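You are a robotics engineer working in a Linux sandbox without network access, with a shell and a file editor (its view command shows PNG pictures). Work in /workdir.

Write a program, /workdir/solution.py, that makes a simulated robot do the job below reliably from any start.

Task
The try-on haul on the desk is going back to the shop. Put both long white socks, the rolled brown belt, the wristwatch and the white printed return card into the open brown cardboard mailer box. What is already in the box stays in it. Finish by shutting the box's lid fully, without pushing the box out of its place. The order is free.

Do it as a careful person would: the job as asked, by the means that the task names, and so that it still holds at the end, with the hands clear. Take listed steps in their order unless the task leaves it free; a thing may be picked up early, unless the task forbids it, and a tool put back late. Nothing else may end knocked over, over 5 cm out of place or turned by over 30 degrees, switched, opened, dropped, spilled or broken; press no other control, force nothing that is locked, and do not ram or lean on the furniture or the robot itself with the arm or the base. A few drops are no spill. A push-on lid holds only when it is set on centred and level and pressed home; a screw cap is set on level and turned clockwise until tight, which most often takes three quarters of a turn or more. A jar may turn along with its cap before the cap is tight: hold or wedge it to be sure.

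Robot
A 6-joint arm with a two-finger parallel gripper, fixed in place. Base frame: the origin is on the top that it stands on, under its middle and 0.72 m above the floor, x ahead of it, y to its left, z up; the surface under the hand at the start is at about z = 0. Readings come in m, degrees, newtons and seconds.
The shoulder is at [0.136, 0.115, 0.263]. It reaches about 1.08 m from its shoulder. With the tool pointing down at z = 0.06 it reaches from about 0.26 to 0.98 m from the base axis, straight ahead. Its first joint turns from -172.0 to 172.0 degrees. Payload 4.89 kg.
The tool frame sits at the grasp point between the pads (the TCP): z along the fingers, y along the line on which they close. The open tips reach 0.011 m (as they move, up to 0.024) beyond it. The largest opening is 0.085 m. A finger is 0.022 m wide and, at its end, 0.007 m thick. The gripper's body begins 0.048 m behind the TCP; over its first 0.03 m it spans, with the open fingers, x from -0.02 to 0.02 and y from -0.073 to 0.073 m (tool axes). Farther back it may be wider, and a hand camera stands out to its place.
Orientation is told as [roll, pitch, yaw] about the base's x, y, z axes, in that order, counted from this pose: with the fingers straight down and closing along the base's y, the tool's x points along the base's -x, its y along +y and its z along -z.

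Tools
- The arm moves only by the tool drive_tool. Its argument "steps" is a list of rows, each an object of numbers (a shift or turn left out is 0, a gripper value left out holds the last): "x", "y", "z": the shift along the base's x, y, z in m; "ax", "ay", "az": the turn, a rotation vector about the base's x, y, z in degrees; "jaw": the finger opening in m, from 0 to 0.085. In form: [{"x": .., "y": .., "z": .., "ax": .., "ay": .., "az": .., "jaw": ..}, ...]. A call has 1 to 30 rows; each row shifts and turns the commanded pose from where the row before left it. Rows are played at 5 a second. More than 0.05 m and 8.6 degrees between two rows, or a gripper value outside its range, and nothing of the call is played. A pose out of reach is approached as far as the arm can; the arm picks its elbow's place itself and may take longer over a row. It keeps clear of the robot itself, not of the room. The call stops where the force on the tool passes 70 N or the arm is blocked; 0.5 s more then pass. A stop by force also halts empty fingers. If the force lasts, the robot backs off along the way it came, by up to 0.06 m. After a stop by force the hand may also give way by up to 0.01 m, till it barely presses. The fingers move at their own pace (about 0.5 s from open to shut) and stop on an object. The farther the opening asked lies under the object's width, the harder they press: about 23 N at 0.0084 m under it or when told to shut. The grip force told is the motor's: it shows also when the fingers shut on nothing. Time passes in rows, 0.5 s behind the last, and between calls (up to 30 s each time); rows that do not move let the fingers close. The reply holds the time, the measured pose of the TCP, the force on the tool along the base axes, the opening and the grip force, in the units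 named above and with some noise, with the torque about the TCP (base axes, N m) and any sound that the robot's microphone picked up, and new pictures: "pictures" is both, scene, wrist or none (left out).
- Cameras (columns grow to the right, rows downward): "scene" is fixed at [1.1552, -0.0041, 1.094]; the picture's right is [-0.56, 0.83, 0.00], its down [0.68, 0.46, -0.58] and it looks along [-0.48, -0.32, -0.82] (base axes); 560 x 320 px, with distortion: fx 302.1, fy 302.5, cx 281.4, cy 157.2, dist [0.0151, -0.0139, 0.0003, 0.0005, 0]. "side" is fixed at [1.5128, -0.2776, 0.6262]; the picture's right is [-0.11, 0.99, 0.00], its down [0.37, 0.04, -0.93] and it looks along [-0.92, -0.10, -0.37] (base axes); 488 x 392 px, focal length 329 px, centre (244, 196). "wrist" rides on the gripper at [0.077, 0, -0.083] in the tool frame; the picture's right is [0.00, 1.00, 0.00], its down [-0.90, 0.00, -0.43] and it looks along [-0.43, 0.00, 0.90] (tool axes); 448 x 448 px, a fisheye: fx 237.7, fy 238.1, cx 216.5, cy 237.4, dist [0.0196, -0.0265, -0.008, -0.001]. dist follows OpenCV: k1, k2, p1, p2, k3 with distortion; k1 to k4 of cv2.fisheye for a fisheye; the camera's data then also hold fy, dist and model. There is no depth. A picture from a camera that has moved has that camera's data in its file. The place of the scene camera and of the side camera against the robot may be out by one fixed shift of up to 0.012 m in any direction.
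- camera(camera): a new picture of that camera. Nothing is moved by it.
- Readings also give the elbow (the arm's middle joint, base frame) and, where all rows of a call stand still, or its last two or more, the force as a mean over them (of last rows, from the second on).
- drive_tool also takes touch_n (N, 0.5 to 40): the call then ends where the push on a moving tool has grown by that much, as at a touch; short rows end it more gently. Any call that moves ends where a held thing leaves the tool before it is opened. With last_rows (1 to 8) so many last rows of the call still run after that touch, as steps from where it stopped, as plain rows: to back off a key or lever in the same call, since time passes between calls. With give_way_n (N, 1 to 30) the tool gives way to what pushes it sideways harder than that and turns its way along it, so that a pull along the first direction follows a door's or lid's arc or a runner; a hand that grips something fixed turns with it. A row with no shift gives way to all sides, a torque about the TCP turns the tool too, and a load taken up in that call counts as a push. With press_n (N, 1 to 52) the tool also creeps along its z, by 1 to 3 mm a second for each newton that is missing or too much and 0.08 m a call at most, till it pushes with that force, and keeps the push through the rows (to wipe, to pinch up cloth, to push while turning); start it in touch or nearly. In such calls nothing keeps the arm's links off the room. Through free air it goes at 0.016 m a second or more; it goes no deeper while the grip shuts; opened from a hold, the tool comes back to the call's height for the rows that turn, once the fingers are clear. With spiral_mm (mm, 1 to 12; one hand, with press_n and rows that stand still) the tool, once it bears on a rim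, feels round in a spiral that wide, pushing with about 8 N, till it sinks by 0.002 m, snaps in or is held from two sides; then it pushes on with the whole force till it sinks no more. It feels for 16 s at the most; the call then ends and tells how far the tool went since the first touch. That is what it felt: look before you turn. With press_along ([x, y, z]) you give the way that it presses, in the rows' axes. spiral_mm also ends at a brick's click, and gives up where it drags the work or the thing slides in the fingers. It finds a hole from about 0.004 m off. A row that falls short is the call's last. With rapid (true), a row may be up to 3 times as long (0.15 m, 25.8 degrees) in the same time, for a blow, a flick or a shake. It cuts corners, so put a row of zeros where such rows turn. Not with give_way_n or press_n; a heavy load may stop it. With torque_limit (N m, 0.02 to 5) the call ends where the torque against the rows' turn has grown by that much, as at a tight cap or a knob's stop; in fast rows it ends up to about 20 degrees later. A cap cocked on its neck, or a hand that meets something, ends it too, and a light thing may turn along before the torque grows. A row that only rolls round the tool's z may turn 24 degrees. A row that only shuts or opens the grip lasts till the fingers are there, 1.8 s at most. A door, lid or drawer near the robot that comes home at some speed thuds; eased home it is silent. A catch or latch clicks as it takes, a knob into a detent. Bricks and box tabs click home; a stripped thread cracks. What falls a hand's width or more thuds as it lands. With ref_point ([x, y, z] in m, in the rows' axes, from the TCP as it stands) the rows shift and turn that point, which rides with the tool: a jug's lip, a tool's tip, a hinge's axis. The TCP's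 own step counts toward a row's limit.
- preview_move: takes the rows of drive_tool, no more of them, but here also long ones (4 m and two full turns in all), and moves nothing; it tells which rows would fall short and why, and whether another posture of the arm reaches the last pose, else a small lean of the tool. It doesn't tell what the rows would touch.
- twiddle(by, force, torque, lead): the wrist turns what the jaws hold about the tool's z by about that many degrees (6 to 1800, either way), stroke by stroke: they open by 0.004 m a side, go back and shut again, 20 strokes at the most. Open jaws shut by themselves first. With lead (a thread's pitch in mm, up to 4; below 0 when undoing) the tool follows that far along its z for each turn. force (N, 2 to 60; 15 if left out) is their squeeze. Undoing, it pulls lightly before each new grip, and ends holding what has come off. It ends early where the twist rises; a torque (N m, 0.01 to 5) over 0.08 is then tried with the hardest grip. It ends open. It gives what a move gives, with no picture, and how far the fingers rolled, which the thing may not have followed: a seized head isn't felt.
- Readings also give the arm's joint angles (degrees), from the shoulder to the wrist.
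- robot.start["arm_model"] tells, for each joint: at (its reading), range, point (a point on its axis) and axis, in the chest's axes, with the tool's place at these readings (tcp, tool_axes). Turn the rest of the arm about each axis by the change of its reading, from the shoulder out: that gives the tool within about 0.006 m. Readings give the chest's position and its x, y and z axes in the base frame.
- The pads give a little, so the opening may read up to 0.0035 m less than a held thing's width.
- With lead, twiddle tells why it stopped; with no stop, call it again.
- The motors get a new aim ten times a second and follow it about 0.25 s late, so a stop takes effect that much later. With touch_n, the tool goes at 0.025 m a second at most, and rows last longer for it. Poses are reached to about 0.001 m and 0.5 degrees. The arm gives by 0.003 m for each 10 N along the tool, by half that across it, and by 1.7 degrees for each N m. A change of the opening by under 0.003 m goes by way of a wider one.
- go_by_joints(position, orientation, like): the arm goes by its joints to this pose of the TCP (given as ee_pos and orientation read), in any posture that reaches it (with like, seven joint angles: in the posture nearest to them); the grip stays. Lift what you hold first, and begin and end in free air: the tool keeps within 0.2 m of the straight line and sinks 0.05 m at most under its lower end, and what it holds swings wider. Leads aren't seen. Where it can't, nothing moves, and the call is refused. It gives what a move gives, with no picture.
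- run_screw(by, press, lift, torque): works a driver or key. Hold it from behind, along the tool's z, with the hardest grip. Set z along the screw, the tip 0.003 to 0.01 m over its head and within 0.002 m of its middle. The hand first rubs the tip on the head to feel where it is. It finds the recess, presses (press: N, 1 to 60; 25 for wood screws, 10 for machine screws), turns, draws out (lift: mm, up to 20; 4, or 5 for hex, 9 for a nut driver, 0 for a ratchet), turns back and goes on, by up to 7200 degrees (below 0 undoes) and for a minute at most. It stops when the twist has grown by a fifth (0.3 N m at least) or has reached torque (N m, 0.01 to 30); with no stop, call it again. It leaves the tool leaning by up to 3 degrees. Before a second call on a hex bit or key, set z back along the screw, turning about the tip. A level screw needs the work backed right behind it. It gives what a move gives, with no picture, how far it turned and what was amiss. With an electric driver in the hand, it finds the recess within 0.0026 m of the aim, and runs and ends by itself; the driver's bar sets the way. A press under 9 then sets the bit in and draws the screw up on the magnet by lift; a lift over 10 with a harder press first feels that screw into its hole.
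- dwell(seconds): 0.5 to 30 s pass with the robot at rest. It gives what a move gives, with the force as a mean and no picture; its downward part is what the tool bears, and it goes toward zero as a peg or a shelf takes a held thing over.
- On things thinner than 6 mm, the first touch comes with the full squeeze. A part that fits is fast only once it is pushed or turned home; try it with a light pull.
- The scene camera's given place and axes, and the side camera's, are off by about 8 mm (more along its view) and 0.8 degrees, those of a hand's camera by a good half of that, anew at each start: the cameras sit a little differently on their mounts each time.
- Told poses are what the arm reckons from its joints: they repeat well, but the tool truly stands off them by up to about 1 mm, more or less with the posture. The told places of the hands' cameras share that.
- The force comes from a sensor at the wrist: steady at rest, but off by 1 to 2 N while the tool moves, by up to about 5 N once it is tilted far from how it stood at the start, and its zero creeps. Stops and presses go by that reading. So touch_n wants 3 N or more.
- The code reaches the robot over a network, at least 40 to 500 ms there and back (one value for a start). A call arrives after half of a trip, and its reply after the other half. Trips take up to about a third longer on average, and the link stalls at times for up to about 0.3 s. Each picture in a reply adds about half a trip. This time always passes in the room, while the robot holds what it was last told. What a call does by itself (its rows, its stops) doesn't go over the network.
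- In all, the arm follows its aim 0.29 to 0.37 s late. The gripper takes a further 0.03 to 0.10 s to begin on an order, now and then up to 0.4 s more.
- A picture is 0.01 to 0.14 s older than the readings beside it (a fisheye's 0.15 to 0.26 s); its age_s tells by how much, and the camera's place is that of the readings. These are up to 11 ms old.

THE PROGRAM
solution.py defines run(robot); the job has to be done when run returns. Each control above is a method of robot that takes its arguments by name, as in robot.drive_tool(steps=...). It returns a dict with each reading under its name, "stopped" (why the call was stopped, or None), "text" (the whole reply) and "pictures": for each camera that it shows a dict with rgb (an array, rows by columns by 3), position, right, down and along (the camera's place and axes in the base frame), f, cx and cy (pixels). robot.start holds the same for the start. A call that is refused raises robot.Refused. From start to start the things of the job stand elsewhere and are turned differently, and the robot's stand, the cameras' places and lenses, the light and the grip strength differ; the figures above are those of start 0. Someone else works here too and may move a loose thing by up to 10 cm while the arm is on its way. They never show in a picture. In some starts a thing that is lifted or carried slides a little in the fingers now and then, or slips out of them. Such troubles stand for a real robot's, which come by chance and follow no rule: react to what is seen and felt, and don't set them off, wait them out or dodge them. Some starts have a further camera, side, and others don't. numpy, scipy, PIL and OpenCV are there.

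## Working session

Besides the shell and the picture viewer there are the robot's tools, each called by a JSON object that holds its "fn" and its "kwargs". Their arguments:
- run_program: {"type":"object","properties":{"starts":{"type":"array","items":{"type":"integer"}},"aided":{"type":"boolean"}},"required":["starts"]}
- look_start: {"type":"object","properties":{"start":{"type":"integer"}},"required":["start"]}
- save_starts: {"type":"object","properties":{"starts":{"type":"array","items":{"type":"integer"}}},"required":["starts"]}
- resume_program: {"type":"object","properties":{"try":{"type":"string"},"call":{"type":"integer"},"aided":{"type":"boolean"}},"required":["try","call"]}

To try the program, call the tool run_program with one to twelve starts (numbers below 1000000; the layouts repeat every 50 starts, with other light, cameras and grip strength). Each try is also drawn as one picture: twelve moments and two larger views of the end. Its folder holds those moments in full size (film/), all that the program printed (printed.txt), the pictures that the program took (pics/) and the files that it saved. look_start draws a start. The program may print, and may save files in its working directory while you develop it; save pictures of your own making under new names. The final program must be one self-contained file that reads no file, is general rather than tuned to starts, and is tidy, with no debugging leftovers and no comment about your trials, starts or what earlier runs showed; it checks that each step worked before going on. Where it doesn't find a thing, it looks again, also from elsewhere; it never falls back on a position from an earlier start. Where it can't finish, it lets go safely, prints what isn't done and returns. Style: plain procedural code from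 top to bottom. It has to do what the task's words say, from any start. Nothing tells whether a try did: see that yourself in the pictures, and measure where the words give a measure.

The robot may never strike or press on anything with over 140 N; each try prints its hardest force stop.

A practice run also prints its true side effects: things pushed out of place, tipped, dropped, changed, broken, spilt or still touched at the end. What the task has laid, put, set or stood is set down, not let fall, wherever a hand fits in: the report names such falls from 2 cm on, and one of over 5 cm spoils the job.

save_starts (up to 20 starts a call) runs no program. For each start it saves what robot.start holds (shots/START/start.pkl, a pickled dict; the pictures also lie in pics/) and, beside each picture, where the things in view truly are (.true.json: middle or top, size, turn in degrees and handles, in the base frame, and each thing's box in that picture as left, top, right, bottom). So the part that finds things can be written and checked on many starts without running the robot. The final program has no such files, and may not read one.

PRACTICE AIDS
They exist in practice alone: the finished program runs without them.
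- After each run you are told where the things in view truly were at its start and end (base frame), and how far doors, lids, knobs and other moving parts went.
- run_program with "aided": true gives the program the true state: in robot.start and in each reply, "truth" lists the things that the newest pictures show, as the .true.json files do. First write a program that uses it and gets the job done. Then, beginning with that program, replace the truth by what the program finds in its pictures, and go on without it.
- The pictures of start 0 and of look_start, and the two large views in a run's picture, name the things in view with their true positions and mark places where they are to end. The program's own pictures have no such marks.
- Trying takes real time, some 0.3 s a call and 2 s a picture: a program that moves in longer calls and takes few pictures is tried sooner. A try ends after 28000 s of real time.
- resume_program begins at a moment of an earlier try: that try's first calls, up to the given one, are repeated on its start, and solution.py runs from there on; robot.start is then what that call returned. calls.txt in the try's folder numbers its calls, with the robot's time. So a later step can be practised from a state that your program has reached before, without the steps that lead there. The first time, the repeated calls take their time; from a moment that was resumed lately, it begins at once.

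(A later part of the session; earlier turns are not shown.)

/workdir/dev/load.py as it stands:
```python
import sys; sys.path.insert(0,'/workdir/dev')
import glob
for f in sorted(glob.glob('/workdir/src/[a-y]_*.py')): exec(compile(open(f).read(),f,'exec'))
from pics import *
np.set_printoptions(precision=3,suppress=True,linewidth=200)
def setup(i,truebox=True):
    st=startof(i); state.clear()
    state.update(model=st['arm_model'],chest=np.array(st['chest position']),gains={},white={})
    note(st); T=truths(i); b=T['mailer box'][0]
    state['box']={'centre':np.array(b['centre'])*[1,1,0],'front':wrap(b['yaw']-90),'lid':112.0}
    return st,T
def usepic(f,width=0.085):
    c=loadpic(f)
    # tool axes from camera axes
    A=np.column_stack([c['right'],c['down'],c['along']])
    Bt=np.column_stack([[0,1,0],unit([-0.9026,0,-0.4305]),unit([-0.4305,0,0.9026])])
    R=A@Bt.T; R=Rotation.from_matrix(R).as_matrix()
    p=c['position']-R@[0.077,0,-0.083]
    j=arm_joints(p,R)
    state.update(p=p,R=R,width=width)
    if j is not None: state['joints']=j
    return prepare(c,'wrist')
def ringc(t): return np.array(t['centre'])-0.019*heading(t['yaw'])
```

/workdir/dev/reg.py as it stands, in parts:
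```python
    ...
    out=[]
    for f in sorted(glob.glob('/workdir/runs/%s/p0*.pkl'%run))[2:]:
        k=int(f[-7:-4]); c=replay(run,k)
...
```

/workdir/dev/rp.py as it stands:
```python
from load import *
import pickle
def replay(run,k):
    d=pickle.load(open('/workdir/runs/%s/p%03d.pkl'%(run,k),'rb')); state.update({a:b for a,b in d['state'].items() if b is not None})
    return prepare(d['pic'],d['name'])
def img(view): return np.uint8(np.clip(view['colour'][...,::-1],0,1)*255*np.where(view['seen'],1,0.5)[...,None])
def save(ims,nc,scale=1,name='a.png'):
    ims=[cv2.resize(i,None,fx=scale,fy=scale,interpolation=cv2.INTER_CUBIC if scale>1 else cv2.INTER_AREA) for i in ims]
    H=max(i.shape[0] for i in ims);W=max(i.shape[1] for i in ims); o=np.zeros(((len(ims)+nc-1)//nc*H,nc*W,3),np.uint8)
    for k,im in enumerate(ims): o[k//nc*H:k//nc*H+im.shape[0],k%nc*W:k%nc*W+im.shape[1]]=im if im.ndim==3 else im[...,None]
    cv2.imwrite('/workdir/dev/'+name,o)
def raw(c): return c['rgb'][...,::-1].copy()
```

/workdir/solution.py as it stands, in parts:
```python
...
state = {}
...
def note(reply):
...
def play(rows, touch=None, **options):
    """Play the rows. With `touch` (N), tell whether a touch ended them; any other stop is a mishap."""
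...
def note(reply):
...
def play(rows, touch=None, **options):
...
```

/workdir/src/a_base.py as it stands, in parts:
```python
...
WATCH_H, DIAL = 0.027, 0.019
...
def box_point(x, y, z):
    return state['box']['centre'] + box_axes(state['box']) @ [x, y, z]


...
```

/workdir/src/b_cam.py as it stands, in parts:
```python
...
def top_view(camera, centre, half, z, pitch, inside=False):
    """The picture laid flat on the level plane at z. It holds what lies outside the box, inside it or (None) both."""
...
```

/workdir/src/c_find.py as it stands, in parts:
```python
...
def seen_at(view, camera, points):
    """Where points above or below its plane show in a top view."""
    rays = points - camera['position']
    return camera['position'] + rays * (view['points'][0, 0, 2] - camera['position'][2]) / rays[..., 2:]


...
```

View /workdir/dev/a.png

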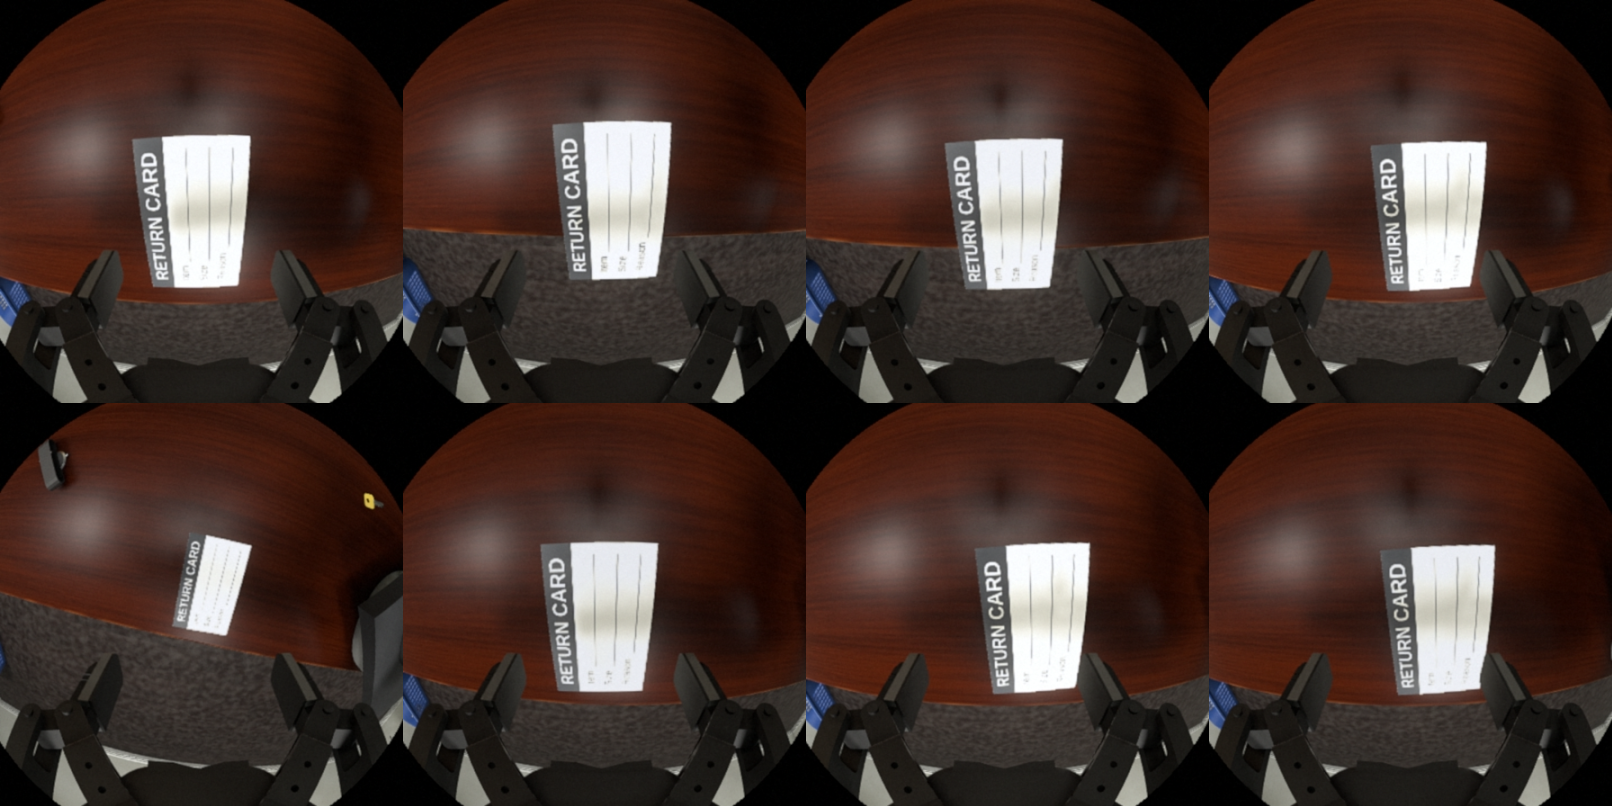

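```bash
cd /workdir && sed -n 228,242p runs/016_start8/calls.txt | cut -c1-250; sed -n 190,204p runs/016_start8/calls.txt | cut -c1-250
```

```text
228 452.8 s camera
229 455.7 s drive_tool
230 456.8 s drive_tool
231 457.0 s camera
232 458.4 s drive_tool
233 460.5 s drive_tool
234 462.0 s drive_tool
235 464.1 s drive_tool
236 465.2 s drive_tool
237 466.3 s drive_tool
238 466.5 s camera
239 467.9 s drive_tool
240 469.6 s drive_tool
241 470.9 s drive_tool
242 472.0 s drive_tool
190 402.6 s drive_tool
191 402.8 s camera
192 404.3 s drive_tool
193 406.3 s drive_tool
194 408.4 s drive_tool
195 409.9 s drive_tool
196 411.6 s drive_tool
197 412.7 s drive_tool
198 412.9 s camera
199 414.3 s drive_tool
200 416.3 s drive_tool
201 417.9 s drive_tool
202 419.0 s drive_tool
203 420.5 s drive_tool
204 422.4 s drive_tool
```

```bash
cd /workdir && cat src/*.py > solution.py && cat >> solution.py <<'E'


def run(robot):
    state.update({'robot': robot, 'gains': {}, 'white': {}})
    note(robot.start)
    def snap(name):
        r = robot.camera(camera='wrist')
        cv2.imwrite('s_%s.png' % name, r['pictures']['wrist']['rgb'][..., ::-1])
        print(name, state['p'], state['width'], state['reply']['contact_force'], state['reply']['stopped'])
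    snap('0')
    play([{'z': 0.004}] * 3); play([{}]); snap('1')
    play([{'z': 0.01}] * 1); play([{}]); snap('2')
    play([{'z': 0.02}] * 1); play([{}]); snap('3')
    play([{'jaw': 0.085}, {}]); snap('4')
E
```

```text
(no output)
```

{"fn": "resume_program", "kwargs": {"try": "016_start8", "call": 234, "aided": true}}

```text
start 8: the program ran to its end; ended at 473 s after 12 calls; force stops 0; side effects: wristwatch was dropped, not set down; wristwatch was let fall 14 cm into its place; picture: runs/017_start8/film.png
truly, at the start (base frame, m): white sock middle [0.522, 0.06, 0.008], its own corners (two of the hem, then the upper outer ends) [[0.53, 0.255, 0.01], [0.45, 0.031, 0.009], [0.578, -0.131, 0.01], [0.622, -0.087, 0.011]], the middle of its top edge [0.532, 0.086, 0.006], 100% lying open; mailer box middle [0.834, 0.269, 0.048], turned -135.0 degrees; white sock middle [0.374, -0.035, 0.01], its own corners (two of the hem, then the upper outer ends) [[0.385, 0.153, 0.01], [0.305, -0.071, 0.009], [0.388, -0.126, 0.032], [0.443, -0.121, 0.026]], the middle of its top edge [0.388, -0.017, 0.006], 96% lying open; rolled belt middle [0.542, 0.509, 0.019], turned -109.0 degrees; wristwatch middle [0.261, 0.352, 0.014], turned -170.0 degrees; return card middle [0.682, -0.103, 0.0], its own corners [[0.697, -0.03, 0.0], [0.612, -0.124, 0.0], [0.668, -0.175, 0.0], [0.753, -0.081, 0.0]], 100% lying open; mailer lid middle [1.003, 0.1, 0.276], turned to 112.0 degrees (shut 0.0, open 112.0)
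truly, at the end (base frame, m): white sock middle [0.862, 0.171, 0.045], its own corners (two of the hem, then the upper outer ends) [[0.875, 0.091, 0.016], [0.84, 0.222, 0.023], [0.889, 0.195, 0.037], [0.882, 0.188, 0.033]], the middle of its top edge [0.864, 0.195, 0.085], 45% lying open; mailer box middle [0.834, 0.269, 0.048], turned -135.0 degrees; white sock middle [0.785, 0.302, 0.036], its own corners (two of the hem, then the upper outer ends) [[0.854, 0.251, 0.032], [0.776, 0.3, 0.066], [0.787, 0.322, 0.026], [0.763, 0.319, 0.029]], the middle of its top edge [0.746, 0.272, 0.022], 55% lying open; rolled belt middle [0.697, 0.268, 0.041], turned -97.0 degrees; wristwatch middle [0.502, 0.365, 0.014], turned 169.0 degrees; return card middle [0.217, 0.266, 0.0], its own corners [[0.144, 0.278, 0.0], [0.241, 0.196, 0.0], [0.29, 0.254, 0.0], [0.193, 0.336, 0.0]], 100% lying open; mailer lid middle [1.003, 0.1, 0.276], turned to 112.0 degrees (shut 0.0, open 112.0); wide desk drawer middle [0.303, 0.185, -0.106], slid to 0.0 (shut 0.0, open 0.328); door key middle [0.237, -0.011, 0.001], turned -115.0 degrees; tape measure middle [0.622, 0.255, 0.037], turned -135.0 degrees
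truly, parts that move: mailer lid turns from 0 (shut) to 112 (open) degrees: 112 at the start, 112 to 112 on the way, 112 at the end; wide desk drawer slides from 0 (shut) to 328 (open) mm: 0 at the start, 0 to 0 on the way, 0 at the end
0 [0.2485 0.2721 0.0247] 0.0355 [0.9, 1.6, 1.9] None
1 [0.2481 0.2719 0.0338] 0.0352 [0.0, 0.3, -0.1] None
2 [0.248  0.2717 0.0441] 0.0352 [0.0, 0.5, -0.1] None
3 [0.2479 0.2717 0.064 ] 0.0352 [-0.1, 0.5, -0.2] None
4 [0.2479 0.2717 0.064 ] 0.0851 [-0.2, 0.3, -0.2] None
```

```bash
cd /workdir && ls runs/017_start8 && cd dev && cat > t.py <<'E'
from rp import *
save([cv2.imread('/workdir/runs/017_start8/s_%d.png'%k) for k in range(5)],3,1.1)
E
python3 t.py
```

```text
calls.txt
film
film.png
pics
printed.txt
s_0.png
s_1.png
s_2.png
s_3.png
s_4.png
solution.py
```

View /workdir/dev/a.png

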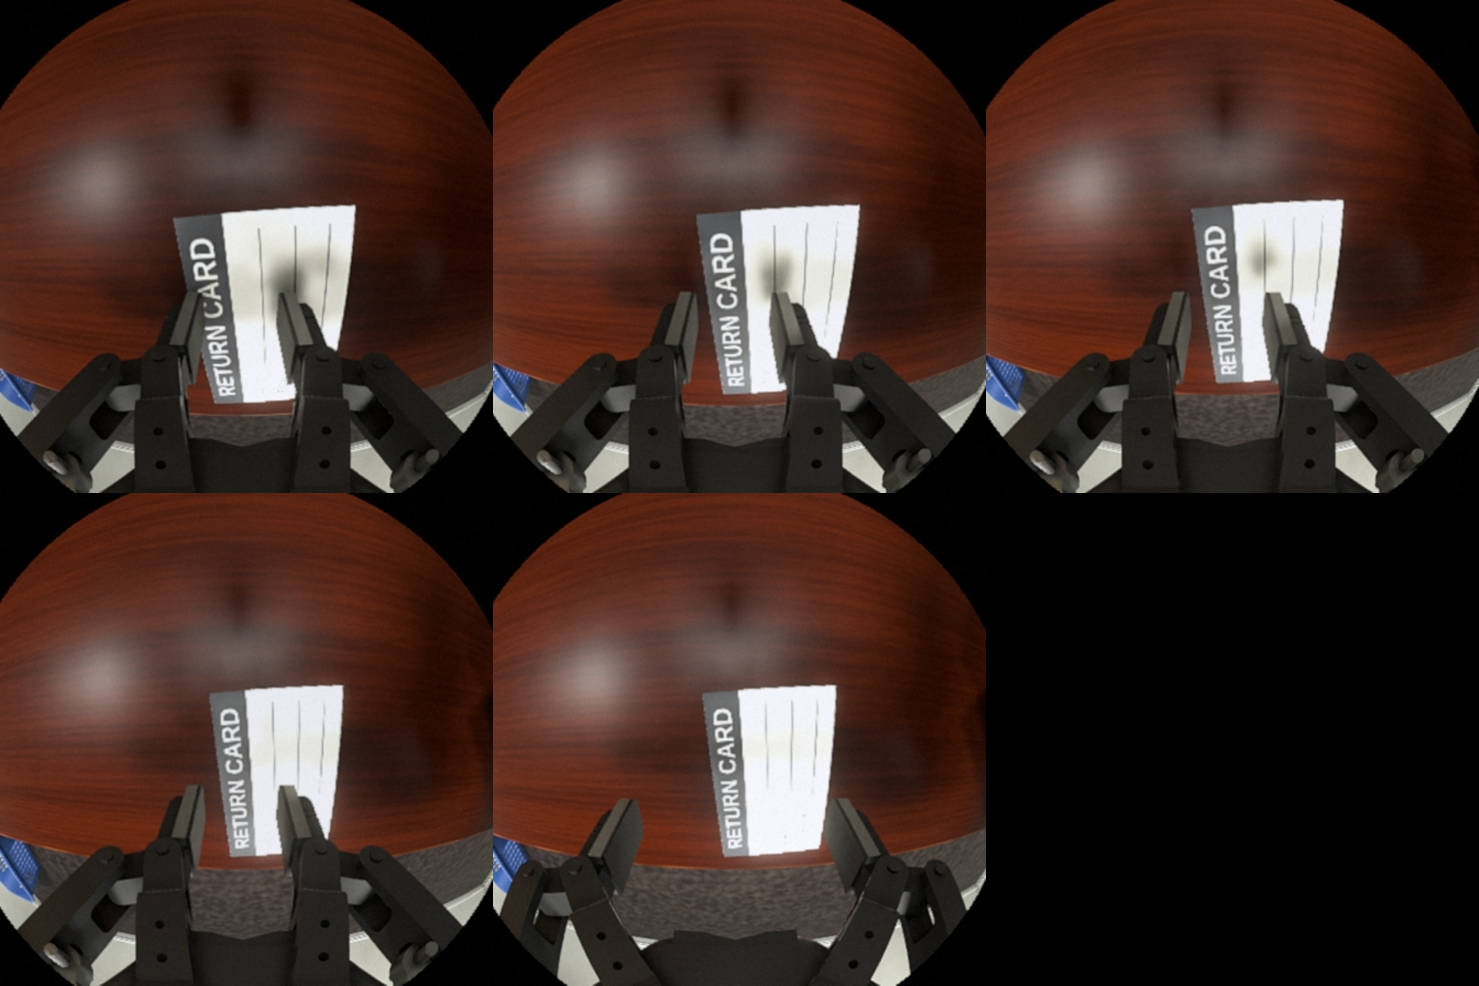

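```bash
cd /workdir && for r in runs/01[256]_start*; do echo "$r: $(grep -A2 'card_from_above' $r/log.txt | grep '  card \[' | sed 's/ *card \[//; s/array//g; s/[][()]//g; s/  */ /g' | awk -F, '{printf "%s,%s,%s | ", $1,$2,$4}' | cut -c1-260)"; done; for r in runs/01[256]_start*; do grep 'slide_card' $r/log.txt | grep -o 'F \[[^]]*\]' | tr -d 'F[],' | awk '{if ($3>15) printf "%s ", $3}'; done
```

```text
runs/012_start0: -0.369, -0.156, 3 | -0.318, 0.428, 90 | -0.32 , 0.512, 91 | 
runs/012_start2: -0.358, -0.162, 2 | -0.363, 0.427, 90 | -0.362, 0.512, -89 | -0.364, 0.508, 90 | 
runs/012_start5: -0.374, -0.155, 3 | -0.234, 0.425, 91 | -0.237, 0.496, 90 | 
runs/012_start7: 
runs/015_start1: -0.374, -0.153, 2 | -0.349, 0.433, 90 | -0.349, 0.5 , 90 | 
runs/015_start10: -0.378, -0.151, 2 | -0.255, 0.433, 90 | -0.257, 0.503, 90 | 
runs/015_start3: -0.371, -0.156, 2 | -0.348, 0.43 , 90 | -0.352, 0.502, 91 | 
runs/015_start4: -0.369, -0.157, 3 | -0.234, 0.439, 90 | -0.236, 0.514, 90 | 
runs/015_start6: -0.373, -0.16 , 3 | -0.236, 0.428, 91 | -0.236, 0.502, 91 | 
runs/015_start7: -0.372, -0.156, 2 | -0.376, 0.435, 90 | -0.381, 0.506, -89 | 
runs/015_start8: -0.366, -0.158, 3 | -0.188, 0.426, 91 | -0.191, 0.501, 90 | 
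runs/015_start9: -0.366, -0.16 , 2 | -0.231, 0.43 , 91 | -0.234, 0.509, 91 | 
runs/016_start11: -0.376, -0.149, 3 | -0.303, 0.43 , 90 | -0.314, 0.504, 90 | -0.541, 0.239, 3 | -0.544, 0.418, 89 | -0.561, 0.487, 93 | -0.563, 0.494, 93 | -0.567, 0.498, 92 | -0.577, 0.499, 95 | 
runs/016_start12: -0.368, -0.158, 3 | -0.315, 0.432, 90 | -0.321, 0.504, 92 | -0.263, 0.252, 72 | -0.27 , 0.429, 90 | -0.271, 0.503, 91 | 
runs/016_start13: 
runs/016_start14: 
runs/016_start4: -0.354, -0.118, -16 | -0.351, 0.132, -40 | -0.35, 0.44, 91 | -0.353, 0.513, 91 | -0.355, 0.315, 74 | -0.352, 0.438, 90 | -0.356, 0.515, 91 | 
runs/016_start8: -0.366, -0.159, 2 | -0.367, 0.424, 90 | -0.381, 0.492, 93 | -0.391, 0.494, 92 | ,, | -0.405, 0.429, 91 | ,, | -0.431, 0.428, 94 | ,, | 
27.8 41.5 
```

```bash
cd /workdir/dev && cat > t.py <<'E'
from rp import *
import glob
ims=[]
for run,xy,k0 in (('016_start4',(-0.043,0.219),22),('016_start8',(-0.162,0.30),25),('016_start12',(-0.203,0.335),25),('016_start14',(-0.369,0.295),47)):
    n=0
    for f in sorted(glob.glob('/workdir/runs/%s/p0*.pkl'%run)):
        k=int(f[-7:-4])
        if k<k0: continue
        c=replay(run,k)
        if 'model' not in c: continue
        p=box_point(*xy,0)
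        v=top_view(c,p,0.08,WATCH_H,0.001)
        if v['seen'][60:100,60:100].mean()>0.8 and np.linalg.norm(c['position']-p)<0.55 and n<6:
            im=img(v); cv2.putText(im,'%d %.2f'%(k,np.linalg.norm(c['position']-p)),(2,12),0,0.4,(0,255,0)); ims.append(im); n+=1
    ims+=[np.zeros_like(ims[0])]*(6-n)
save(ims,6,1.6)
E
python3 t.py
```

```text
(no output)
```

View /workdir/dev/a.png

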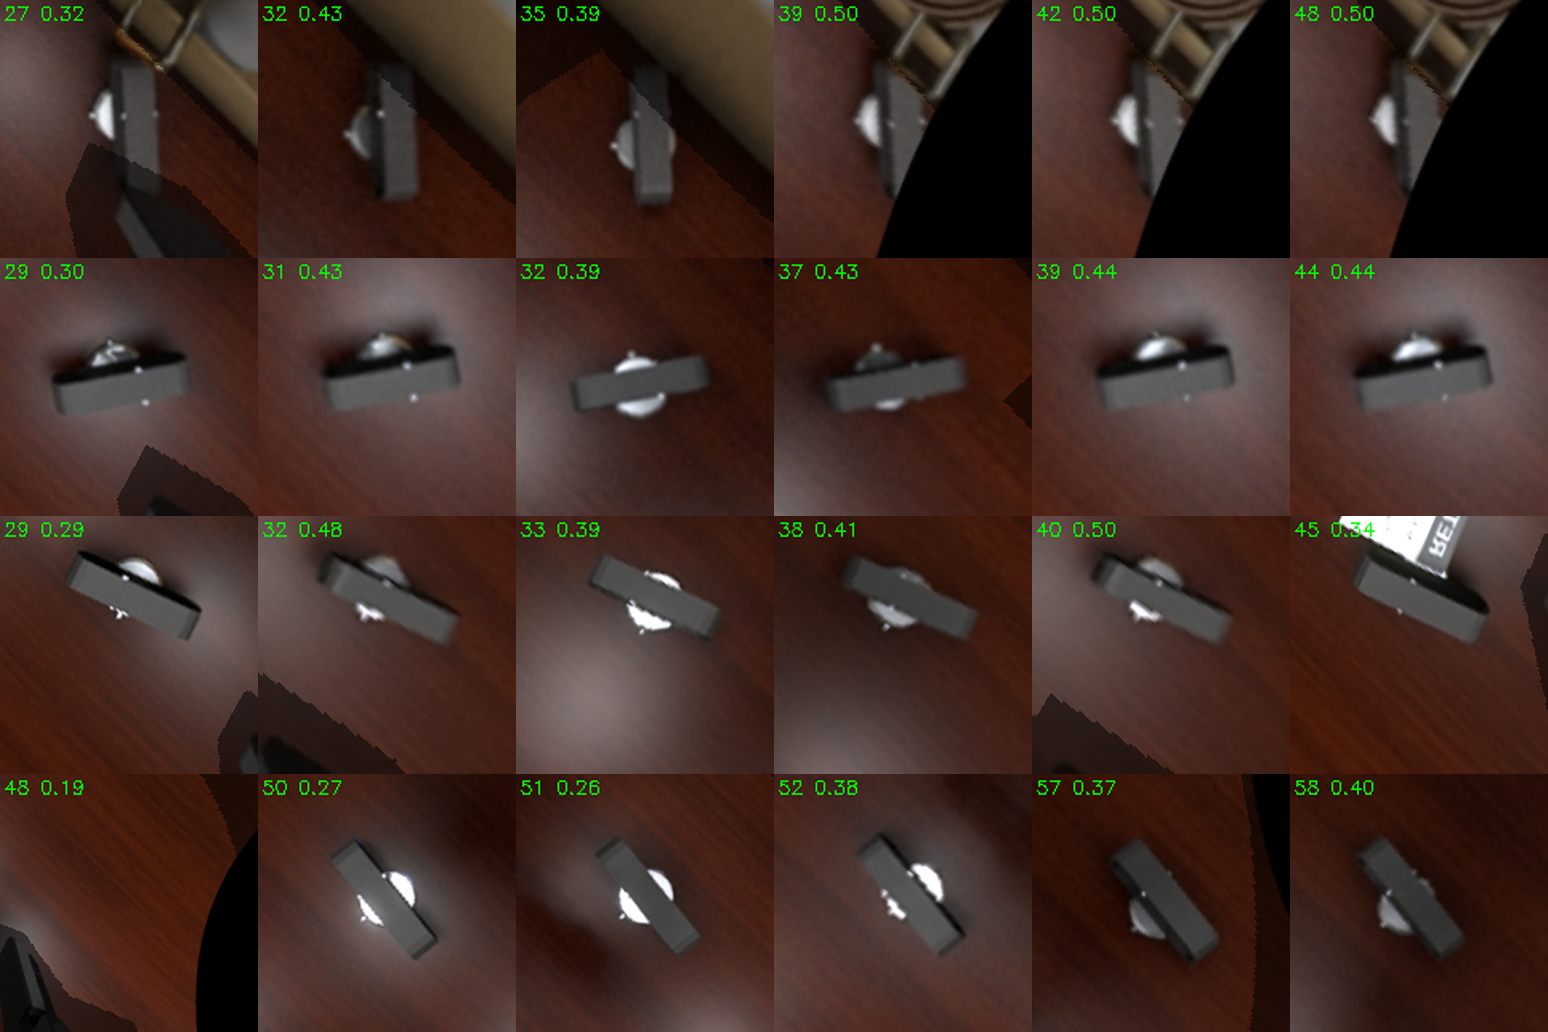

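```bash
cd /workdir && for r in 012_start5 015_start1; do cat runs/$r/printed.txt; grep -B4 -A8 'held thing left' runs/$r/log.txt | cut -c1-200; done
```

```text
white 0.013711999999999998
white 0.017071999999999997
the belt: stopped in row 11: the held thing left the tool; the commanded pose is now the measured one
not seen card
gap 0.002799999999999997
#58 127.3 [-0.236  0.449  0.072] tilt 0 F [0.3, -0.1, 0.0] w 0.0359 ['pack_rigid:928', 'pack:1240'] 
#59 130.1 [-0.234  0.448  0.029] tilt 0 F [0.3, 0.6, -0.1] w 0.0359 ['pack_rigid:929', 'pack:1240'] 
#60 132.7 [-0.234  0.448  0.029] tilt 0 F [0.1, 0.1, 0.4] w 0.0041 ['close_fingers:840', 'pack_rigid:932'] 
#61 134.2 [-0.235  0.449  0.068] tilt 0 F [0.4, 0.0, -2.5] w 0.0041 ['pack_rigid:934', 'pack:1240'] 
#62 137.2 [-0.182  0.352  0.173] tilt 0 F [0.3, 0.2, -0.2] w 0.0 ['travel:271', 'pack_rigid:936'] stopped in row 11: the held thing left the tool; the commanded pose is now the measured one
#63 138.7 [-0.182  0.353  0.173] tilt 0 F [-0.2, 0.2, -0.1] w 0.0248 ['set_fingers:230', 'let_go:1211'] 
#64 139.9 [-0.182  0.353  0.173] tilt 0 F [-0.1, 0.2, -0.1] w 0.0248 ['let_go:1212', 'pack:1244'] 
#65 142.9 [-0.182  0.353  0.16 ] tilt 0 F [0.1, -0.2, 0.0] w 0.0853 ['travel:271', 'view_of:713'] 
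#66 144.0 [-0.182  0.353  0.16 ] tilt 0 F [0.3, -0.4, 0.0] w 0.0853 ['look:376', 'view_of:714'] 
  pic 17 wrist white 260
    belt [(array([-0.29 ,  0.475]), 0.123, 99)]
#68 148.9 [-0.289  0.468  0.087] tilt 8 F [0.6, -0.2, 0.3] w 0.0853 ['travel:271', 'pack_rigid:917'] 
#69 150.9 [-0.289  0.469  0.062] tilt 8 F [0.1, -0.1, 0.7] w 0.0853 ['pack_rigid:918', 'pack:1240'] 
the belt: stopped in row 7: the held thing left the tool; the commanded pose is now the measured one
    belt [(array([-0.101,  0.345]), 0.125, -125)]
#50 98.0 [-0.151  0.314  0.074] tilt 8 F [1.0, 0.3, 1.3] w 0.0361 ['take:949', 'pack_rigid:974'] 
#51 100.7 [-0.154  0.309  0.03 ] tilt 8 F [0.4, 0.2, 1.1] w 0.0361 ['take:950', 'pack_rigid:974'] 
#52 103.6 [-0.154  0.31   0.03 ] tilt 9 F [0.2, 0.0, 1.5] w 0.0039 ['close_fingers:851', 'take:952'] 
#53 106.2 [-0.154  0.23   0.079] tilt 8 F [0.8, -0.5, 0.2] w 0.0 ['carry_to_wall:964', 'pack_rigid:975'] stopped in row 7: the held thing left the tool; the commanded pose is now the measured one
#54 107.4 [-0.154  0.23   0.079] tilt 8 F [0.7, 0.0, 0.3] w 0.0248 ['set_fingers:232', 'let_go:1250'] 
#55 108.9 [-0.155  0.23   0.17 ] tilt 8 F [-0.3, 0.1, -0.3] w 0.0248 ['let_go:1251', 'pack:1279'] 
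#56 112.7 [-0.068  0.024  0.254] tilt 12 F [0.7, -1.2, 0.0] w 0.0851 ['travel:280', 'view_of:725'] 
#57 113.6 [-0.068  0.024  0.255] tilt 12 F [0.9, -1.2, -0.1] w 0.0851 ['look:385', 'view_of:726'] 
  pic 14 wrist white 218
    box 0.76 [0.395 0.837] 180.0 115.25
#59 116.2 [-0.092  0.347  0.18 ] tilt 0 F [1.2, 0.0, 0.4] w 0.0851 ['travel:280', 'view_of:725'] 
#60 117.1 [-0.092  0.347  0.18 ] tilt 0 F [0.9, -0.5, 0.0] w 0.0851 ['look:385', 'view_of:726'] 
```

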